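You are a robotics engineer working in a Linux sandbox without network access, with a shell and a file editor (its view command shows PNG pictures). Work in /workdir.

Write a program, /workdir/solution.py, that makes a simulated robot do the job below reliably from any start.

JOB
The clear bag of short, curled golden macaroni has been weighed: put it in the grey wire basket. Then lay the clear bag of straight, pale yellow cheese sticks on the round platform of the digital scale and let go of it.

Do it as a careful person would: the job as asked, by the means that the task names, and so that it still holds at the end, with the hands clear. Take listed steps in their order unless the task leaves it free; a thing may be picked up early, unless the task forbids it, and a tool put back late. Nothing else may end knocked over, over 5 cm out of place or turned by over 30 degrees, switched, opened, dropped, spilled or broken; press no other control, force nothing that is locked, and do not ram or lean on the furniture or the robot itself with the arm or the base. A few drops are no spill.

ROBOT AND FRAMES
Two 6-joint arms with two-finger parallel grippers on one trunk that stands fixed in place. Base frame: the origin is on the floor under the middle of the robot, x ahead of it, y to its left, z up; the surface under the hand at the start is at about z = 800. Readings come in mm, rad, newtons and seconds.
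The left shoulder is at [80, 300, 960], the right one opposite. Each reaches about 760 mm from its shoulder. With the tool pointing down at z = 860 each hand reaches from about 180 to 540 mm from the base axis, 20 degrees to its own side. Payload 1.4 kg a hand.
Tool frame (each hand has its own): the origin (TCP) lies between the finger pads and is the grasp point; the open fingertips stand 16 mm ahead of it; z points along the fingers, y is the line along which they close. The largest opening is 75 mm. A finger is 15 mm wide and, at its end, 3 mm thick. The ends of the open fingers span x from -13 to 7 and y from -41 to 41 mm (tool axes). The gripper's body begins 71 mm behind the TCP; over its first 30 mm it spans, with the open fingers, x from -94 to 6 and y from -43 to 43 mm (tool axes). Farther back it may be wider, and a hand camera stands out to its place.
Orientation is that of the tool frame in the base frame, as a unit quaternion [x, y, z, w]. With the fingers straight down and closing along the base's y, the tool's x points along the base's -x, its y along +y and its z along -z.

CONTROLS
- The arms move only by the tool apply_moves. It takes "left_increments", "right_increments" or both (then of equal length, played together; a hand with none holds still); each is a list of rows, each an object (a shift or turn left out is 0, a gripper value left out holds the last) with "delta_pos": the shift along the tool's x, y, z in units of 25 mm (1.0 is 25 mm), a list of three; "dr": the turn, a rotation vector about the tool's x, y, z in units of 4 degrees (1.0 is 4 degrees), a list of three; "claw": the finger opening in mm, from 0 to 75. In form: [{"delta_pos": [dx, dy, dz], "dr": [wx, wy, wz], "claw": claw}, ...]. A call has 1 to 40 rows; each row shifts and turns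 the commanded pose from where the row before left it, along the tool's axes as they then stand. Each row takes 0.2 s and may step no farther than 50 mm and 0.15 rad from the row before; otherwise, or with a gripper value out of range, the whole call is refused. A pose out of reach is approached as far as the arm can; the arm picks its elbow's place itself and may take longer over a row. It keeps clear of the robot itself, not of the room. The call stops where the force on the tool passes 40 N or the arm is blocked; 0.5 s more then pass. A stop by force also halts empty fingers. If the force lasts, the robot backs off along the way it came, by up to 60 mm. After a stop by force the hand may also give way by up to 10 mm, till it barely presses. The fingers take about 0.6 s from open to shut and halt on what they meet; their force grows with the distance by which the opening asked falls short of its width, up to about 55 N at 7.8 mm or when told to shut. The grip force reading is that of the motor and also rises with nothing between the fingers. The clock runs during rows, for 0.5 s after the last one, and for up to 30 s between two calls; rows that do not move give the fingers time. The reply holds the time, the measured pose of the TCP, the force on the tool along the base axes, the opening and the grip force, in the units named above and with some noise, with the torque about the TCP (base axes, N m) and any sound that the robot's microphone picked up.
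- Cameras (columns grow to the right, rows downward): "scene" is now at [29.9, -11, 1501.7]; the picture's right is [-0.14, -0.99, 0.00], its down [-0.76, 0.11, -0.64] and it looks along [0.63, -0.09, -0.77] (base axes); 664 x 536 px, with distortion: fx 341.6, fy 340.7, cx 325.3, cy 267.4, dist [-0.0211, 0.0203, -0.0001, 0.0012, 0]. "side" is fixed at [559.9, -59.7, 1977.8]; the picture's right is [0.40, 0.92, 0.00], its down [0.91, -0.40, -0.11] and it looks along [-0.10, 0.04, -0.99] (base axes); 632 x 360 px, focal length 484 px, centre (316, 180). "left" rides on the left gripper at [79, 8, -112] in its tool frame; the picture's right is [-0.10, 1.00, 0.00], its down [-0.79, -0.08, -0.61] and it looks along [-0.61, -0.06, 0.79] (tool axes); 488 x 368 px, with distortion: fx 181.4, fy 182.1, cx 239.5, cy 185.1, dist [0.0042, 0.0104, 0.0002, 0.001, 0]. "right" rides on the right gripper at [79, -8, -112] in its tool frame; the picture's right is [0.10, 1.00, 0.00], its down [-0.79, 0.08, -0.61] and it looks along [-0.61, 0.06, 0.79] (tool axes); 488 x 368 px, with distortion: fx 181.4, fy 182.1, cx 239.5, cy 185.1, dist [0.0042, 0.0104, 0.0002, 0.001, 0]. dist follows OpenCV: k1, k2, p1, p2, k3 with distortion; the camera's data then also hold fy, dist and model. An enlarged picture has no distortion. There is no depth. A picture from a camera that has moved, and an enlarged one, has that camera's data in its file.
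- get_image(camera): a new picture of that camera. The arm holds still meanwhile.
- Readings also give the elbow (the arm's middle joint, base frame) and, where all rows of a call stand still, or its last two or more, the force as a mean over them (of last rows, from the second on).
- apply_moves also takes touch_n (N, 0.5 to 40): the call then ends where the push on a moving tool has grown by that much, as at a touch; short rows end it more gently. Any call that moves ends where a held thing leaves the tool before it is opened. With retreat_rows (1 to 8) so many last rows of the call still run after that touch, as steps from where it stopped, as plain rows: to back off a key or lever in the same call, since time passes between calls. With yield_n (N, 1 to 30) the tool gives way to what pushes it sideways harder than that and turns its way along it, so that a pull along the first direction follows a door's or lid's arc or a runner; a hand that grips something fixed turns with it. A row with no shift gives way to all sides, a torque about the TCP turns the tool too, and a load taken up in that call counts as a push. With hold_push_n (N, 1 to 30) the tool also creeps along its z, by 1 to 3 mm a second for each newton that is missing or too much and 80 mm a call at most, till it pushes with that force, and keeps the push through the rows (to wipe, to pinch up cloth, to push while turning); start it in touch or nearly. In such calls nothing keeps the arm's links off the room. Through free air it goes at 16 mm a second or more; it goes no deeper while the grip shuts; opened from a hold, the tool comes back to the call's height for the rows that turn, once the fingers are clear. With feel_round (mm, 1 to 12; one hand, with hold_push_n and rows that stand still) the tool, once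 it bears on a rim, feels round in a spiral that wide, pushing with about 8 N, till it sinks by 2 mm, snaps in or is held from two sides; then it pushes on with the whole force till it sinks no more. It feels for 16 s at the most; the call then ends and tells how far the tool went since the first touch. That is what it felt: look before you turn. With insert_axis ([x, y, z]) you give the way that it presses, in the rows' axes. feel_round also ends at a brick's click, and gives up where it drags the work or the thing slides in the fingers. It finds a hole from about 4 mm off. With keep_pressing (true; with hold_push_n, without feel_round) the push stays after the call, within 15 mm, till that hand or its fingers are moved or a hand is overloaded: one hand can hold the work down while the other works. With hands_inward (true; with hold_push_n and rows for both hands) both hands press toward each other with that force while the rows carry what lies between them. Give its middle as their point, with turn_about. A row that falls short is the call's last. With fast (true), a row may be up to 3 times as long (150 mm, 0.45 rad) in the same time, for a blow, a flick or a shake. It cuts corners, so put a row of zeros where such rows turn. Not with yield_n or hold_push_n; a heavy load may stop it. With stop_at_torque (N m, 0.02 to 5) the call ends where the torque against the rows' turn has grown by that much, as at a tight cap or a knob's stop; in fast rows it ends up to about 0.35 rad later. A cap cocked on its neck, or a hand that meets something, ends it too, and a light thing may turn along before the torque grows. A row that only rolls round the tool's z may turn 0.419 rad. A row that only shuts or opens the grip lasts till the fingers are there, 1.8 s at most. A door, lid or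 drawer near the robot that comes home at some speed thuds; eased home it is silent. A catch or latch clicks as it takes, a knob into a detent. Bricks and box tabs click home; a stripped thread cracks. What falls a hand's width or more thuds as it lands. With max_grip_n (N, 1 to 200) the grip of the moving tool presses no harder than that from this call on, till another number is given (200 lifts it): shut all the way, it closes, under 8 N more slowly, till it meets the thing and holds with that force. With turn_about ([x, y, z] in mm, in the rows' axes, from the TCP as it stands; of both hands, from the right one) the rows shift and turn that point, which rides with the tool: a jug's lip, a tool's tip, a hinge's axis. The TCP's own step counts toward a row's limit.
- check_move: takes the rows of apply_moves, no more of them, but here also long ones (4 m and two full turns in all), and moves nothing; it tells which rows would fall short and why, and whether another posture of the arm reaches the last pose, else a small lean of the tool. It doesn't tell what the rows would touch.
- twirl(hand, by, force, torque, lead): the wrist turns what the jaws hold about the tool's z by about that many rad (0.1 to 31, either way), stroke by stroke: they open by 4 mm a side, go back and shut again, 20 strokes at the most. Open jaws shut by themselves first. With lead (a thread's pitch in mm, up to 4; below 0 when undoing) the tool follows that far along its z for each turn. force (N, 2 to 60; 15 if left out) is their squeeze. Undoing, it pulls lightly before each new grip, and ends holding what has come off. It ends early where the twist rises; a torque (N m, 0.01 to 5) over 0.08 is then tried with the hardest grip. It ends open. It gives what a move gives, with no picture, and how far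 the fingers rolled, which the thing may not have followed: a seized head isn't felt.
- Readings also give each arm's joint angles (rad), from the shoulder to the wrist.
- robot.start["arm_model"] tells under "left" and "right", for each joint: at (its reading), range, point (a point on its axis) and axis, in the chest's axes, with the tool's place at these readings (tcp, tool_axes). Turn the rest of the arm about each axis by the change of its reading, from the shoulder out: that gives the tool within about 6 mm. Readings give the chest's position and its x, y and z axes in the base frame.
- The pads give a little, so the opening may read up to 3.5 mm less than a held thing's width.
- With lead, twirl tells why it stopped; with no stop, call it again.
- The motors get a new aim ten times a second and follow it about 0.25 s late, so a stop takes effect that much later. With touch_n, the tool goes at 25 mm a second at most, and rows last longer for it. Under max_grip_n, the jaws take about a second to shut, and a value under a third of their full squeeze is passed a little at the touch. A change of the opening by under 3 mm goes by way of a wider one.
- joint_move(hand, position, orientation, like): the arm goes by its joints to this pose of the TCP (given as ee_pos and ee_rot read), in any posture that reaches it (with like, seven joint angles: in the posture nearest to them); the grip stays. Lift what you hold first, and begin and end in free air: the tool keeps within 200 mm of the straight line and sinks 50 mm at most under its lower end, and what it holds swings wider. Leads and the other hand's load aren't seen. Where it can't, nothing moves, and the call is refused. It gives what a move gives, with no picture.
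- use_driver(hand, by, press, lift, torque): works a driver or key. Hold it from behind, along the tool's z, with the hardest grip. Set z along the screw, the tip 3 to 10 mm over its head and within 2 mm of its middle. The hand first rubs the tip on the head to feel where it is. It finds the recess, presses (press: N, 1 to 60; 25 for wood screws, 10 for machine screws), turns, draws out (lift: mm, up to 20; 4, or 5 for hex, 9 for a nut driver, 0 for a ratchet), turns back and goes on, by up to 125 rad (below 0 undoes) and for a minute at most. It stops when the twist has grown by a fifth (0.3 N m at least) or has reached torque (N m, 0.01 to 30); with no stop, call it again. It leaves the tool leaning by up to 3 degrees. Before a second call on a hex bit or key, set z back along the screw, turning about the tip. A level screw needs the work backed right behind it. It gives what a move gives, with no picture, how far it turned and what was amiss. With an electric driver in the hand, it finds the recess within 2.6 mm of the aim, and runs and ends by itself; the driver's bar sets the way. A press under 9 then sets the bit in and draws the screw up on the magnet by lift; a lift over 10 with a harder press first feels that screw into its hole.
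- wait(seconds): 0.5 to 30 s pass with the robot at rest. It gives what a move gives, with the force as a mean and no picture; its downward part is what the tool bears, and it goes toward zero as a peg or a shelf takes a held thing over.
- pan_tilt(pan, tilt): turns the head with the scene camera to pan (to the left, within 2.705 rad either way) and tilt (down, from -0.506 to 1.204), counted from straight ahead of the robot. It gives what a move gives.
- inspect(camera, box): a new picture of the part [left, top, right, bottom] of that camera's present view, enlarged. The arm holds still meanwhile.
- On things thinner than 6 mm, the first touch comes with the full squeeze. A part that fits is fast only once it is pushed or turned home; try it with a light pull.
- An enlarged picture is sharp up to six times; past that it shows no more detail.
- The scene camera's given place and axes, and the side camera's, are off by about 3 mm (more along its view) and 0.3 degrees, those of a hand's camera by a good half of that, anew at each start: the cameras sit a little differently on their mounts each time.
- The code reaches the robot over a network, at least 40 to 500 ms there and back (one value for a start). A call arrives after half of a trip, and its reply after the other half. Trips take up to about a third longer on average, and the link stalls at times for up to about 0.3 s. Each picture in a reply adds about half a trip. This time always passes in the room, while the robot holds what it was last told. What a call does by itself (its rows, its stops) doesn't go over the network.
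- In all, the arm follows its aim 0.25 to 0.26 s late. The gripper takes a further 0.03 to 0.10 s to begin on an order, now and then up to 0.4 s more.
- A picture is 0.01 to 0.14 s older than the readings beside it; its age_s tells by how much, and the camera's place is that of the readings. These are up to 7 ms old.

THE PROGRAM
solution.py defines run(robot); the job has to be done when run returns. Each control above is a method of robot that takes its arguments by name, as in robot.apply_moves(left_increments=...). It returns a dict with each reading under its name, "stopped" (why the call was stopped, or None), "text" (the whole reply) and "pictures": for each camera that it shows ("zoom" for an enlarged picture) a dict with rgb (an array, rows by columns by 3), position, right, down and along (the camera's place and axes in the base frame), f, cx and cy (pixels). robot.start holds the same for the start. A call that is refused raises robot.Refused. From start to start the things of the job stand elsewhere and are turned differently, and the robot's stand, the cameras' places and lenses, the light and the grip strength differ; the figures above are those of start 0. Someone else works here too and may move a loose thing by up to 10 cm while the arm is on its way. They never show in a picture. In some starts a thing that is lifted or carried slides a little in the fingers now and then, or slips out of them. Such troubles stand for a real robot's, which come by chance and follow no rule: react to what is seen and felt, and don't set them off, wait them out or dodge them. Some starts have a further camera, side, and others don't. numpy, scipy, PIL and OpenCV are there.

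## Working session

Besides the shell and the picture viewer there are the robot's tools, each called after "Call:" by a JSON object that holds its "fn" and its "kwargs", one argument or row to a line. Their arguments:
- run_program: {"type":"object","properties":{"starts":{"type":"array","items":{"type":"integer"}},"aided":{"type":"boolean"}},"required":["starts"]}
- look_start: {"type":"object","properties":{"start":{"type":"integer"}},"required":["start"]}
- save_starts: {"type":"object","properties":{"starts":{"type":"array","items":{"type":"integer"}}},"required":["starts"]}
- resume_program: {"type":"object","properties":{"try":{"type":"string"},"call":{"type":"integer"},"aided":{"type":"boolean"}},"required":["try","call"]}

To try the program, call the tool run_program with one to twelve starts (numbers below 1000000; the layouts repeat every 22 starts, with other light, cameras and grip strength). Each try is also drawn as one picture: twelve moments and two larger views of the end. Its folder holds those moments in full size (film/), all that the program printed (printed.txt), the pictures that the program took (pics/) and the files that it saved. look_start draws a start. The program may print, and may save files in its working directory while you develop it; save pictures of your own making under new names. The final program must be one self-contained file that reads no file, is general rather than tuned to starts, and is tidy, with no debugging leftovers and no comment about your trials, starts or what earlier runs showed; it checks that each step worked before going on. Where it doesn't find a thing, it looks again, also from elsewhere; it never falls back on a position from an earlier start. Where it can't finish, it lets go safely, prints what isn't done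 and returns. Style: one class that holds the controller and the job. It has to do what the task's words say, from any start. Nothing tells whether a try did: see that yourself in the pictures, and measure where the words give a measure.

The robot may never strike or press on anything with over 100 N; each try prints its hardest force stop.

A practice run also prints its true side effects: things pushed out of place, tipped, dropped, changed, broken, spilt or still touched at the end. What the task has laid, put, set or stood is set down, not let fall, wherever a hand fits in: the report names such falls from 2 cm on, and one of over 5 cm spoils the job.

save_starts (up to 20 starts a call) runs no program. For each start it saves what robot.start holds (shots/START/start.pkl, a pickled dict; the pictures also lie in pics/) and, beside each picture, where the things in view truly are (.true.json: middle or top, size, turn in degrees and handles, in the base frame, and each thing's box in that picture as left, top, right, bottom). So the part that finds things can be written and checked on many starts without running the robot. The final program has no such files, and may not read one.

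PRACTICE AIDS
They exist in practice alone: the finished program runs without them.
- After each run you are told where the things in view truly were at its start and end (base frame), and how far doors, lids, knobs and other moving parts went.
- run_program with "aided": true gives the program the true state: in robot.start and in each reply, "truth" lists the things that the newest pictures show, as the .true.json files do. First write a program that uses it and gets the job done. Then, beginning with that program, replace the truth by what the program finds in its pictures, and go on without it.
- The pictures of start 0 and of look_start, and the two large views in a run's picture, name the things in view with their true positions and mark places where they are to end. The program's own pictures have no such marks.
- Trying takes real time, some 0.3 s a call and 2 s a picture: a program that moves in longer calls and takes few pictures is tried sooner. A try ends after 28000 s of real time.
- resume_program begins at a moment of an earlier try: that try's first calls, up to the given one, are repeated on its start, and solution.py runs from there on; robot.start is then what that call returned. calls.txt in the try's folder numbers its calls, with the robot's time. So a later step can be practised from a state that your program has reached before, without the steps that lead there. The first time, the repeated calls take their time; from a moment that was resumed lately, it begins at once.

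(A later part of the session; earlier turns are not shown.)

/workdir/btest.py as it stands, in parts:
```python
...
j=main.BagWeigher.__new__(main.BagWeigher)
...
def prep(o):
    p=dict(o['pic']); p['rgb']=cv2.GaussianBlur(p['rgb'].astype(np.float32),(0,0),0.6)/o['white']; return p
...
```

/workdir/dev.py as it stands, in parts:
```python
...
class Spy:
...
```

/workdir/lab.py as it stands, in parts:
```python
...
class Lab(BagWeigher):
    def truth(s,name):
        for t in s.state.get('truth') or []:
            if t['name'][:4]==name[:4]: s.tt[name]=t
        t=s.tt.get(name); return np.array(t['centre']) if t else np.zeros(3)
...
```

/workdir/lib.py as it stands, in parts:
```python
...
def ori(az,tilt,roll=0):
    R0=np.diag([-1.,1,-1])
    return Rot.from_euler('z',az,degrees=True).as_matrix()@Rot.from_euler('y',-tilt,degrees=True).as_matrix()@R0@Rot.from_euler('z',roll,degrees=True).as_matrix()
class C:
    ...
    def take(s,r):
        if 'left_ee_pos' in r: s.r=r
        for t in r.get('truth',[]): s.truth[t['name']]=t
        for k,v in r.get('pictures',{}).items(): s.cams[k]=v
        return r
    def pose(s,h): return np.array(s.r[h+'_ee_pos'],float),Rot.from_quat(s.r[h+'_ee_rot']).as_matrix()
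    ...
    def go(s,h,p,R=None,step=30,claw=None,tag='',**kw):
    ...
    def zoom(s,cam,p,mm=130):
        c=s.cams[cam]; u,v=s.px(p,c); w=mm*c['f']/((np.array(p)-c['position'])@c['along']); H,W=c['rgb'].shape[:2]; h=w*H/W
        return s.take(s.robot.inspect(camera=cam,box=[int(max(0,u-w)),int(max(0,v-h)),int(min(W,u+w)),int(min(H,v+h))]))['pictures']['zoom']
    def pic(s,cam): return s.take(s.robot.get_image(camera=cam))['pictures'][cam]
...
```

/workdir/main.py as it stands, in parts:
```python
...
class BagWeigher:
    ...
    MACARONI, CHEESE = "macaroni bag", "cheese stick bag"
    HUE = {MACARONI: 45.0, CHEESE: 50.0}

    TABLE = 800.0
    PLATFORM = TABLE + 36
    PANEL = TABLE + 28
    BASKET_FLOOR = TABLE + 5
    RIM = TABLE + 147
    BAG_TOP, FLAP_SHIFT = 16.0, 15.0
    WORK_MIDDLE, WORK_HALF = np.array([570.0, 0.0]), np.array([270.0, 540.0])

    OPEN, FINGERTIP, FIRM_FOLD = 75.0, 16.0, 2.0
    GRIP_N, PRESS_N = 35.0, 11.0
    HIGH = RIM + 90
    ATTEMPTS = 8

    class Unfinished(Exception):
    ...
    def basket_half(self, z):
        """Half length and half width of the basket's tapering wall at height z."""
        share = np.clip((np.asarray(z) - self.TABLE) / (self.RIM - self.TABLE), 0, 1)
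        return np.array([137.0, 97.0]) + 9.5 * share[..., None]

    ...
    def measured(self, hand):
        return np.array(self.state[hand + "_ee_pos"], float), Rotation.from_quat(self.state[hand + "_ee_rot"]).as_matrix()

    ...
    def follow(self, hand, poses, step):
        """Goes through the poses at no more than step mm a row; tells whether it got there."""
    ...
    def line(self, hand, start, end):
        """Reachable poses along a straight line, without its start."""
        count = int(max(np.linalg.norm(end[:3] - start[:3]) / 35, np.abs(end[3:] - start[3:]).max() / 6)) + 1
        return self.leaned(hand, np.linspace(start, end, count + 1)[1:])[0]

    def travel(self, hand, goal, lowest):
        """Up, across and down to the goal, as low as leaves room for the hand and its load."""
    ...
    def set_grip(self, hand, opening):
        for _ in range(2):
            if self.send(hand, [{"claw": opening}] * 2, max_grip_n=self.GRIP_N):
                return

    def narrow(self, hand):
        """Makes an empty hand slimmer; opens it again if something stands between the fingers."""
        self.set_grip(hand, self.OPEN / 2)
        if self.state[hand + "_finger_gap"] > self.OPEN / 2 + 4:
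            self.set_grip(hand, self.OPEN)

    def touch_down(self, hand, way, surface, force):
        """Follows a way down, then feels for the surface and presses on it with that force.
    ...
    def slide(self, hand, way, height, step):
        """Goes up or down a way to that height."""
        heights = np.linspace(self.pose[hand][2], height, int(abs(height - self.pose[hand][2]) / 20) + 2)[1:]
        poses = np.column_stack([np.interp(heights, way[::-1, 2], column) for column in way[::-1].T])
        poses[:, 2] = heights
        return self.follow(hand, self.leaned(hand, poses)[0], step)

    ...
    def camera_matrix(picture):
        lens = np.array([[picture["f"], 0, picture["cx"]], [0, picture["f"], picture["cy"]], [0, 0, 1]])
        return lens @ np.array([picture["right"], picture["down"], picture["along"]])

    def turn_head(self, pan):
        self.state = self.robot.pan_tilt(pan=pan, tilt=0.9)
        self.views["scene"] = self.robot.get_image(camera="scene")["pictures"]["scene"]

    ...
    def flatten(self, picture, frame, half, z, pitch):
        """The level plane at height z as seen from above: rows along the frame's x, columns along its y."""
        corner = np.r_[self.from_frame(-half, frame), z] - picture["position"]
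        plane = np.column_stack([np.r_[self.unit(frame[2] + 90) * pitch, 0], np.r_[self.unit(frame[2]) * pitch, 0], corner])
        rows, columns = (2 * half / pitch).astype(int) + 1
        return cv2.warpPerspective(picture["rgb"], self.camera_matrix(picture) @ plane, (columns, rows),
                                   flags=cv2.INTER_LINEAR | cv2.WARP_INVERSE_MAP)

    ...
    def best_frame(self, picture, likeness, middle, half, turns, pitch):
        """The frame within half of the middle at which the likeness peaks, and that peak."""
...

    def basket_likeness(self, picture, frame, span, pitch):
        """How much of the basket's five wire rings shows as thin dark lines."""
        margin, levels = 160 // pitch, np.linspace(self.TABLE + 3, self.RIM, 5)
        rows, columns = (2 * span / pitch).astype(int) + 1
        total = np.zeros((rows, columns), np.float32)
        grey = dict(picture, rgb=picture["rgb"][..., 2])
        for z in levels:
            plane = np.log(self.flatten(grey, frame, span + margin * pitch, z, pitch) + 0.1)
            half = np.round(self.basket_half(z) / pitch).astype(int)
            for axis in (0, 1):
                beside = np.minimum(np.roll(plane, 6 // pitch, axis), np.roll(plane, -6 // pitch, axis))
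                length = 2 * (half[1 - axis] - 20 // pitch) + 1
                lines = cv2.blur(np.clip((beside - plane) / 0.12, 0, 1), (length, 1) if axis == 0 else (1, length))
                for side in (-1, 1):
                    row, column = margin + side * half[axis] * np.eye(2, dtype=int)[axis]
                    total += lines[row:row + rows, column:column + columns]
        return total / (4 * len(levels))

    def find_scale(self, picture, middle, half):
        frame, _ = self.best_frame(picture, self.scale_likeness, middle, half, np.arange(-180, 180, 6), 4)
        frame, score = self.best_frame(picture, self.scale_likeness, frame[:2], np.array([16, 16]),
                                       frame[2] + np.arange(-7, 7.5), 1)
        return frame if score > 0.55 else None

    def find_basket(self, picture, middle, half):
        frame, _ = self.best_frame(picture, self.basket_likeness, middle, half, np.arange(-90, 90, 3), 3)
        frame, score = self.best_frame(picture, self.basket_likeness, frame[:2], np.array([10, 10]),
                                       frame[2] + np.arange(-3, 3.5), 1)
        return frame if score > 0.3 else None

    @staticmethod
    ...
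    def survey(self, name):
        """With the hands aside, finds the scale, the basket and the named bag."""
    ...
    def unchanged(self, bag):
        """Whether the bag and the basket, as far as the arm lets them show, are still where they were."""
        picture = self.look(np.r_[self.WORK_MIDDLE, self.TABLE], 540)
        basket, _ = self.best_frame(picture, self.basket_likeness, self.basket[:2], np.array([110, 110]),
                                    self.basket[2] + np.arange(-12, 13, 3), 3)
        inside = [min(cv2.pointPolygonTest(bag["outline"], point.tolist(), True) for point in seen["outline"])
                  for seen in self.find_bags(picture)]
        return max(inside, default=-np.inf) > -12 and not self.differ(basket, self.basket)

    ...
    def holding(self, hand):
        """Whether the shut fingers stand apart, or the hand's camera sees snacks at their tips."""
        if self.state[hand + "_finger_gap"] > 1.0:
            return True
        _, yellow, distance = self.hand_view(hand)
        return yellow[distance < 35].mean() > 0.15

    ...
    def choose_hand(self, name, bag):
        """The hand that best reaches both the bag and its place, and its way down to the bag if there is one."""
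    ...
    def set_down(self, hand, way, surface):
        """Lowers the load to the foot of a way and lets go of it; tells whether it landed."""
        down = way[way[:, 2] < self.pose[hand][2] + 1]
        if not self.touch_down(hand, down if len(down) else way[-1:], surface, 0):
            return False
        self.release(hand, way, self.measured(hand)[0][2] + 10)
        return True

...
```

```bash
cd /workdir && python - <<'EOF'
s=open('main.py').read()
def rep(a,b):
    global s
    assert s.count(a)==1,(a,s.count(a))
    s=s.replace(a,b)
i=s.index('    def basket_likeness'); k=s.index('    def find_scale')
s=s[:i]+'''    def basket_likeness(self, picture, frame, span, pitch):
        """How much of the basket's wire rings, the thick rim above all, shows as dark lines."""
        margin = 160 // pitch
        rows, columns = (2 * span / pitch).astype(int) + 1
        total = np.zeros((rows, columns), np.float32)
        grey = dict(picture, rgb=picture["rgb"][..., 2])
        for height, weight, contrast in self.RINGS:
            z = self.TABLE + height
            plane = np.log(self.flatten(grey, frame, span + margin * pitch, z, pitch) + 0.1)
            half = np.round(self.basket_half(z) / pitch).astype(int)
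            for axis, across in enumerate(np.eye(2, dtype=int)):
                beside = np.minimum(np.roll(plane, 6 // pitch, axis), np.roll(plane, -6 // pitch, axis))
                length = 2 * (half[1 - axis] - 20 // pitch) + 1
                lines = cv2.blur(np.clip((beside - plane) / contrast, 0, 1), (length, 1) if axis == 0 else (1, length))
                lines = cv2.dilate(lines, np.ones(1 + 2 * across, np.uint8))
                for side in (-1, 1):
                    row, column = margin + side * half[axis] * across
                    total += weight / 4 * lines[row:row + rows, column:column + columns]
        return total

'''+s[k:]
rep('''        frame, _ = self.best_frame(picture, self.basket_likeness, middle, half, np.arange(-90, 90, 3), 3)
        frame, score = self.best_frame(picture, self.basket_likeness, frame[:2], np.array([10, 10]),
                                       frame[2] + np.arange(-3, 3.5), 1)
        return frame if score > 0.3 else None
''','''        frame, score = self.best_frame(picture, self.basket_likeness, middle, half, np.arange(-90, 90, 2), 2)
        return frame if score > 0.3 else None
''')
rep("self.basket[2] + np.arange(-12, 13, 3), 3)","self.basket[2] + np.arange(-12, 13, 2), 2)")
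rep('''    BAG_TOP, FLAP_SHIFT''','''    # Height, weight and contrast of the basket's rings, from its floor to its rim.
    RINGS = ((3, 0.22, 0.3), (40, 0.07, 0.3), (78, 0.07, 0.3), (116, 0.07, 0.3), (147, 0.57, 0.5))
    BAG_TOP, FLAP_SHIFT''')
open('main.py','w').write(s)
EOF
cat > bcheck.py <<'EOF'
from btest import *
import time
rows=[]
for o in S:
    p=prep(o); T=o['T']; u,v,d=j.camera_matrix(p)@(np.r_[T[:2],870]-p['position'])
    if not 150<u/d<520: continue
    t=time.process_time()
    if o['tag']=='survey': f,s=j.best_frame(p,j.basket_likeness,j.WORK_MIDDLE,j.WORK_HALF-100,np.arange(-90,90,2),2)
    else: f,s=j.best_frame(p,j.basket_likeness,T[:2]+[20,-20],np.array([120,120]),np.arange(-90,90,2),2)
    rows.append((o['tag'],o['run'],f[:2]-T[:2],(f[2]-T[2]+90)%180-90,s,time.process_time()-t))
for tag in('survey','unchanged','place_has_moved','still_there'):
    r=[x for x in rows if x[0]==tag]; e=np.array([np.linalg.norm(x[2]) for x in r])
    print(tag,len(r),'err top',np.sort(e)[-5:],'turn',max(abs(x[3]) for x in r),'score low',np.sort([x[4] for x in r])[:6],'t',np.mean([x[5] for x in r]))
    print([x for x in r if np.linalg.norm(x[2])>16])
EOF
python bcheck.py
cat > e6.py <<'EOF'
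def run(robot):
    c=C(robot); h='right'
    def m(tag):
        c.pic('scene'); t=c.truth[[k for k in c.truth if k.startswith('maca')][0]]; print('   BAG',tag,t['centre'],[k[2] for k in t['corners']],t['top_z'])
    def hz(w): robot.inspect(camera=h,box=[240-int(w*1.3),170-w,240+int(w*1.3),170+w])
    c.cmd[h]=(np.array([543.3,6.6,895.8]),ori(32.4,28.6))
    c.take(robot.wait(seconds=0.5)); c.rep(h,'wait'); hz(70)
    c.go(h,[543.3,6.6,965],ori(32.4,36),step=36)
    c.go(h,[543.3,6.6,1037],ori(32.4,48),step=36); hz(70)
    c.go(h,[533,-74,1037],ori(22,38),step=36)
    c.go(h,[523,-155,1037],ori(11,28),step=36)
    c.go(h,[512.3,-236.3,1037],ori(0.5,22),step=36); hz(70)
    c.go(h,[479.4,-240,1037],ori(0.5,16),step=36)
    for i in range(3): c.take(robot.wait(seconds=2)); c.rep(h,'wait')
    m('end')
EOF
cat lib.py e6.py > solution.py
```

```text
survey 50 err top [10.   10.77 11.66 11.79 12.42] turn 0.0 score low [0.46 0.47 0.47 0.47 0.49 0.5 ] t 2.61999690154
[]
unchanged 22 err top [ 8.25  8.25 10.   10.77 11.37] turn 0.0 score low [0.18 0.19 0.2  0.2  0.2  0.21] t 1.053254825227271
[]
place_has_moved 46 err top [ 8.25 10.   10.   11.48 12.65] turn 0.0 score low [0.22 0.27 0.37 0.38 0.41 0.43] t 1.0581152138260863
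[]
still_there 2 err top [4.47 6.  ] turn 0.0 score low [0.56 0.59] t 0.8327802740000081
[]
```

Call:
{"fn": "resume_program", "kwargs": {
  "try": "019_start40",
  "call": 34,
  "aided": true
}}

```text
start 40: the program ran to its end; ended at 89 s after 14 calls; force stops 0; side effects: macaroni bag is still touched; picture: runs/020_start40/film.png
truly, at the start (base frame, mm): macaroni snack bag middle [565.0, 9.0, 851.0], turned -90.0 degrees; delivery basket middle [461.0, -189.0, 875.0], turned -178.0 degrees; cheese stick bag middle [599.0, 168.0, 813.0], turned -87.0 degrees; round scale platform middle [550.0, 0.0, 831.0], turned -90.0 degrees; tare key middle [450.0, -42.0, 826.0], slid to -0.0 (shut 0.0, open 2.0); power key middle [450.0, -19.0, 826.0], slid to -0.0 (shut 0.0, open 2.0); digital scale middle [520.0, 0.0, 814.0], turned -90.0 degrees; spiral cracker middle [711.0, -215.0, 816.0], turned -80.0 degrees; spiral cracker middle [733.0, -212.0, 823.0], turned 29.0 degrees; see-through lid middle [663.0, -441.0, 806.0], turned -42.0 degrees; spiral cracker middle [758.0, -261.0, 816.0], turned -5.0 degrees; spiral cracker middle [762.0, -235.0, 821.0], turned -20.0 degrees; spiral cracker middle [762.0, -211.0, 816.0], turned 10.0 degrees; spiral cracker middle [786.0, -229.0, 827.0], turned 5.0 degrees; zip bag bundle middle [797.0, -259.0, 806.0], turned -91.0 degrees; spiral cracker middle [771.0, -397.0, 878.0], turned -118.0 degrees
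truly, at the end (base frame, mm): macaroni snack bag middle [482.0, -242.0, 1013.0]; delivery basket middle [485.0, -247.0, 875.0], turned -178.0 degrees; cheese stick bag middle [599.0, 168.0, 813.0], turned -87.0 degrees; round scale platform middle [551.0, 1.0, 831.0], turned -91.0 degrees; tare key middle [450.0, -42.0, 826.0], slid to -0.0 (shut 0.0, open 2.0); power key middle [450.0, -19.0, 826.0], slid to -0.0 (shut 0.0, open 2.0); spiral cracker middle [711.0, -215.0, 816.0], turned -80.0 degrees; digital scale middle [520.0, 0.0, 814.0], turned -90.0 degrees; spiral cracker middle [733.0, -212.0, 823.0], turned 29.0 degrees; see-through lid middle [663.0, -441.0, 806.0], turned -42.0 degrees; spiral cracker middle [758.0, -261.0, 816.0], turned -5.0 degrees; spiral cracker middle [762.0, -235.0, 821.0], turned -20.0 degrees; spiral cracker middle [762.0, -211.0, 816.0], turned 10.0 degrees; spiral cracker middle [771.0, -397.0, 878.0], turned -118.0 degrees; spiral cracker middle [786.0, -229.0, 827.0], turned 5.0 degrees; spiral cracker middle [801.0, -363.0, 890.0], turned 90.0 degrees
truly, parts that move: tare key slides from 0 (shut) to 2 (open) mm: -0 at the start, -0 to -0 on the way, -0 at the end; power key slides from 0 (shut) to 2 (open) mm: -0 at the start, -0 to -0 on the way, -0 at the end; tape roll turns from 0 (shut) to 360 (open) degrees: 0 at the start, 0 to 0 on the way, 0 at the end
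[71.0] wait right p[540.4   4.2 886.6] err[-2.9 -2.4 -9.2] rot[-0.8  1.   0.2] F[ 4.1  1.5 -0.6] gap 3.2 gf 29.3 []
[72.7]  right p[541.8   4.1 955.9] err[-1.5 -2.5 -9.1] rot[-0.5  0.9 -0. ] F[11.8  7.2  1.8] gap 2.5 gf 30.0 []
[73.8]  right p[ 544.3    5.6 1032.1] err[ 1.  -1.  -4.9] rot[-0.5  0.7  0. ] F[7.4 4.1 3.9] gap 2.5 gf 29.9 []
[75.6]  right p[ 531.1  -74.1 1023.2] err[ -1.9  -0.1 -13.8] rot[-1.   1.9  0.4] F[-5.7 -2.9 -6.8] gap 4.1 gf 32.2 []
[77.3]  right p[ 523.  -154.7 1038.2] err[0.  0.3 1.2] rot[-0.  -0.   0.5] F[-12.2  -4.8  -7.3] gap 3.9 gf 31.6 []
[78.6]  right p[ 512.  -237.5 1031. ] err[-0.3 -1.2 -6. ] rot[-0.5  1.1  0.3] F[-10.1   0.4  -7.7] gap 3.8 gf 31.0 []
[80.2]  right p[ 479.4 -239.7 1029.3] err[ 0.   0.3 -7.7] rot[-0.4  1.2  0.4] F[-6.8 -1.1 -6.7] gap 2.2 gf 28.7 []
[82.9] wait right p[ 478.7 -239.7 1030. ] err[-0.7  0.3 -7. ] rot[-0.1  1.3  0.4] F[-0.1  1.  -2.4] gap 2.4 gf 34.0 []
[85.6] wait right p[ 478.7 -240.  1030.1] err[-0.7  0.  -6.9] rot[-0.1  1.3  0.4] F[ 0.6  0.4 -1. ] gap 1.6 gf 31.1 []
[88.3] wait right p[ 478.6 -240.1 1030.2] err[-0.8 -0.1 -6.8] rot[-0.1  1.3  0.4] F[-0.3 -0.3 -1.2] gap 1.6 gf 31.1 []
   BAG end [482.0, -242.0, 1013.0] [1008.0, 1043.0, 1018.0, 982.0] 1048.0
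```

```bash
cd /workdir && ls runs/020_start40/pics/*zoom.png && python - <<'EOF'
from PIL import Image
import glob
fs=sorted(glob.glob('runs/020_start40/pics/*zoom.png'))[-3:]
ims=[Image.open(f) for f in fs]; w,h=ims[0].size
W=Image.new('RGB',(w*3,h))
for i,m in enumerate(ims): W.paste(m,(i*w,0))
W.save('v.png')
EOF
```

```text
runs/020_start40/pics/048_zoom.png
runs/020_start40/pics/051_zoom.png
runs/020_start40/pics/056_zoom.png
```

View /workdir/v.png

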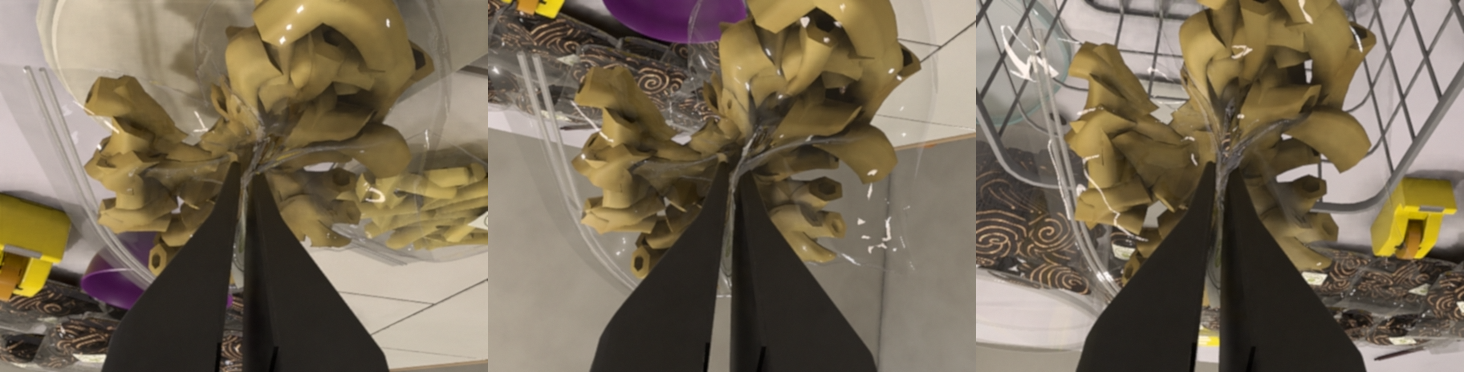

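```bash
cd /workdir && cat > endur.py <<'EOF'

def run(robot):
    import random
    spy=Spy(robot); j=BagWeigher(spy); spy.job=j
    rng=random.Random(str(j.state['left_ee_pos'])+str(j.state['right_ee_pos']))
    out=open('endur.txt','w')
    j.turn_head(0)
    for h in j.SIDE: j.narrow(h)
    for name in (j.MACARONI,j.CHEESE):
        order=list(FORCES); rng.shuffle(order)
        for k,g in enumerate(order):
            try: bag=j.survey(name); hand,way=j.choose_hand(name,bag)
            except j.Unfinished as e: print(name,e,file=out); break
            if way is None: break
            j.GRIP_N=g
            j.set_grip(hand,j.OPEN); j.travel(hand,way[0],j.HIGH-60)
            if not j.touch_down(hand,way,bag['support'],j.PRESS_N): print(name[:4],k,g,'no touch',file=out); continue
            j.set_grip(hand,0); j.carrier=hand; gaps=[j.state[hand+'_finger_gap']]
            j.slide(hand,way,j.measured(hand)[0][2]+40,8); gaps.append(j.state[hand+'_finger_gap'])
            if gaps[-1]>0.5:
                a=way[0].copy(); b=a+[-50,0,50,j.SIDE[hand]*20,0,0]; b[1]+=40*j.SIDE[hand] if name==j.CHEESE else 0
                for i in range(13):
                    j.follow(hand,j.line(hand,j.pose[hand],b if i%2 else a),36); gaps.append(j.state[hand+'_finger_gap'])
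                    if max(gaps[-2:])<0.4: break
            held=j.holding(hand)
            print(name[:4],k,g,'sup',int(bag['support']),'lean',int(way[-1,4]),'HELD' if held else 'LOST',*gaps,file=out,flush=True)
            if held:
                j.follow(hand,j.line(hand,j.pose[hand],way[0]),36); j.set_down(hand,way,bag['support'])
            j.carrier=None
FORCES=(25,35,200)
EOF
cat main.py dev.py endur.py > solution.py; python -c "import solution"
```

```text
(no output)
```

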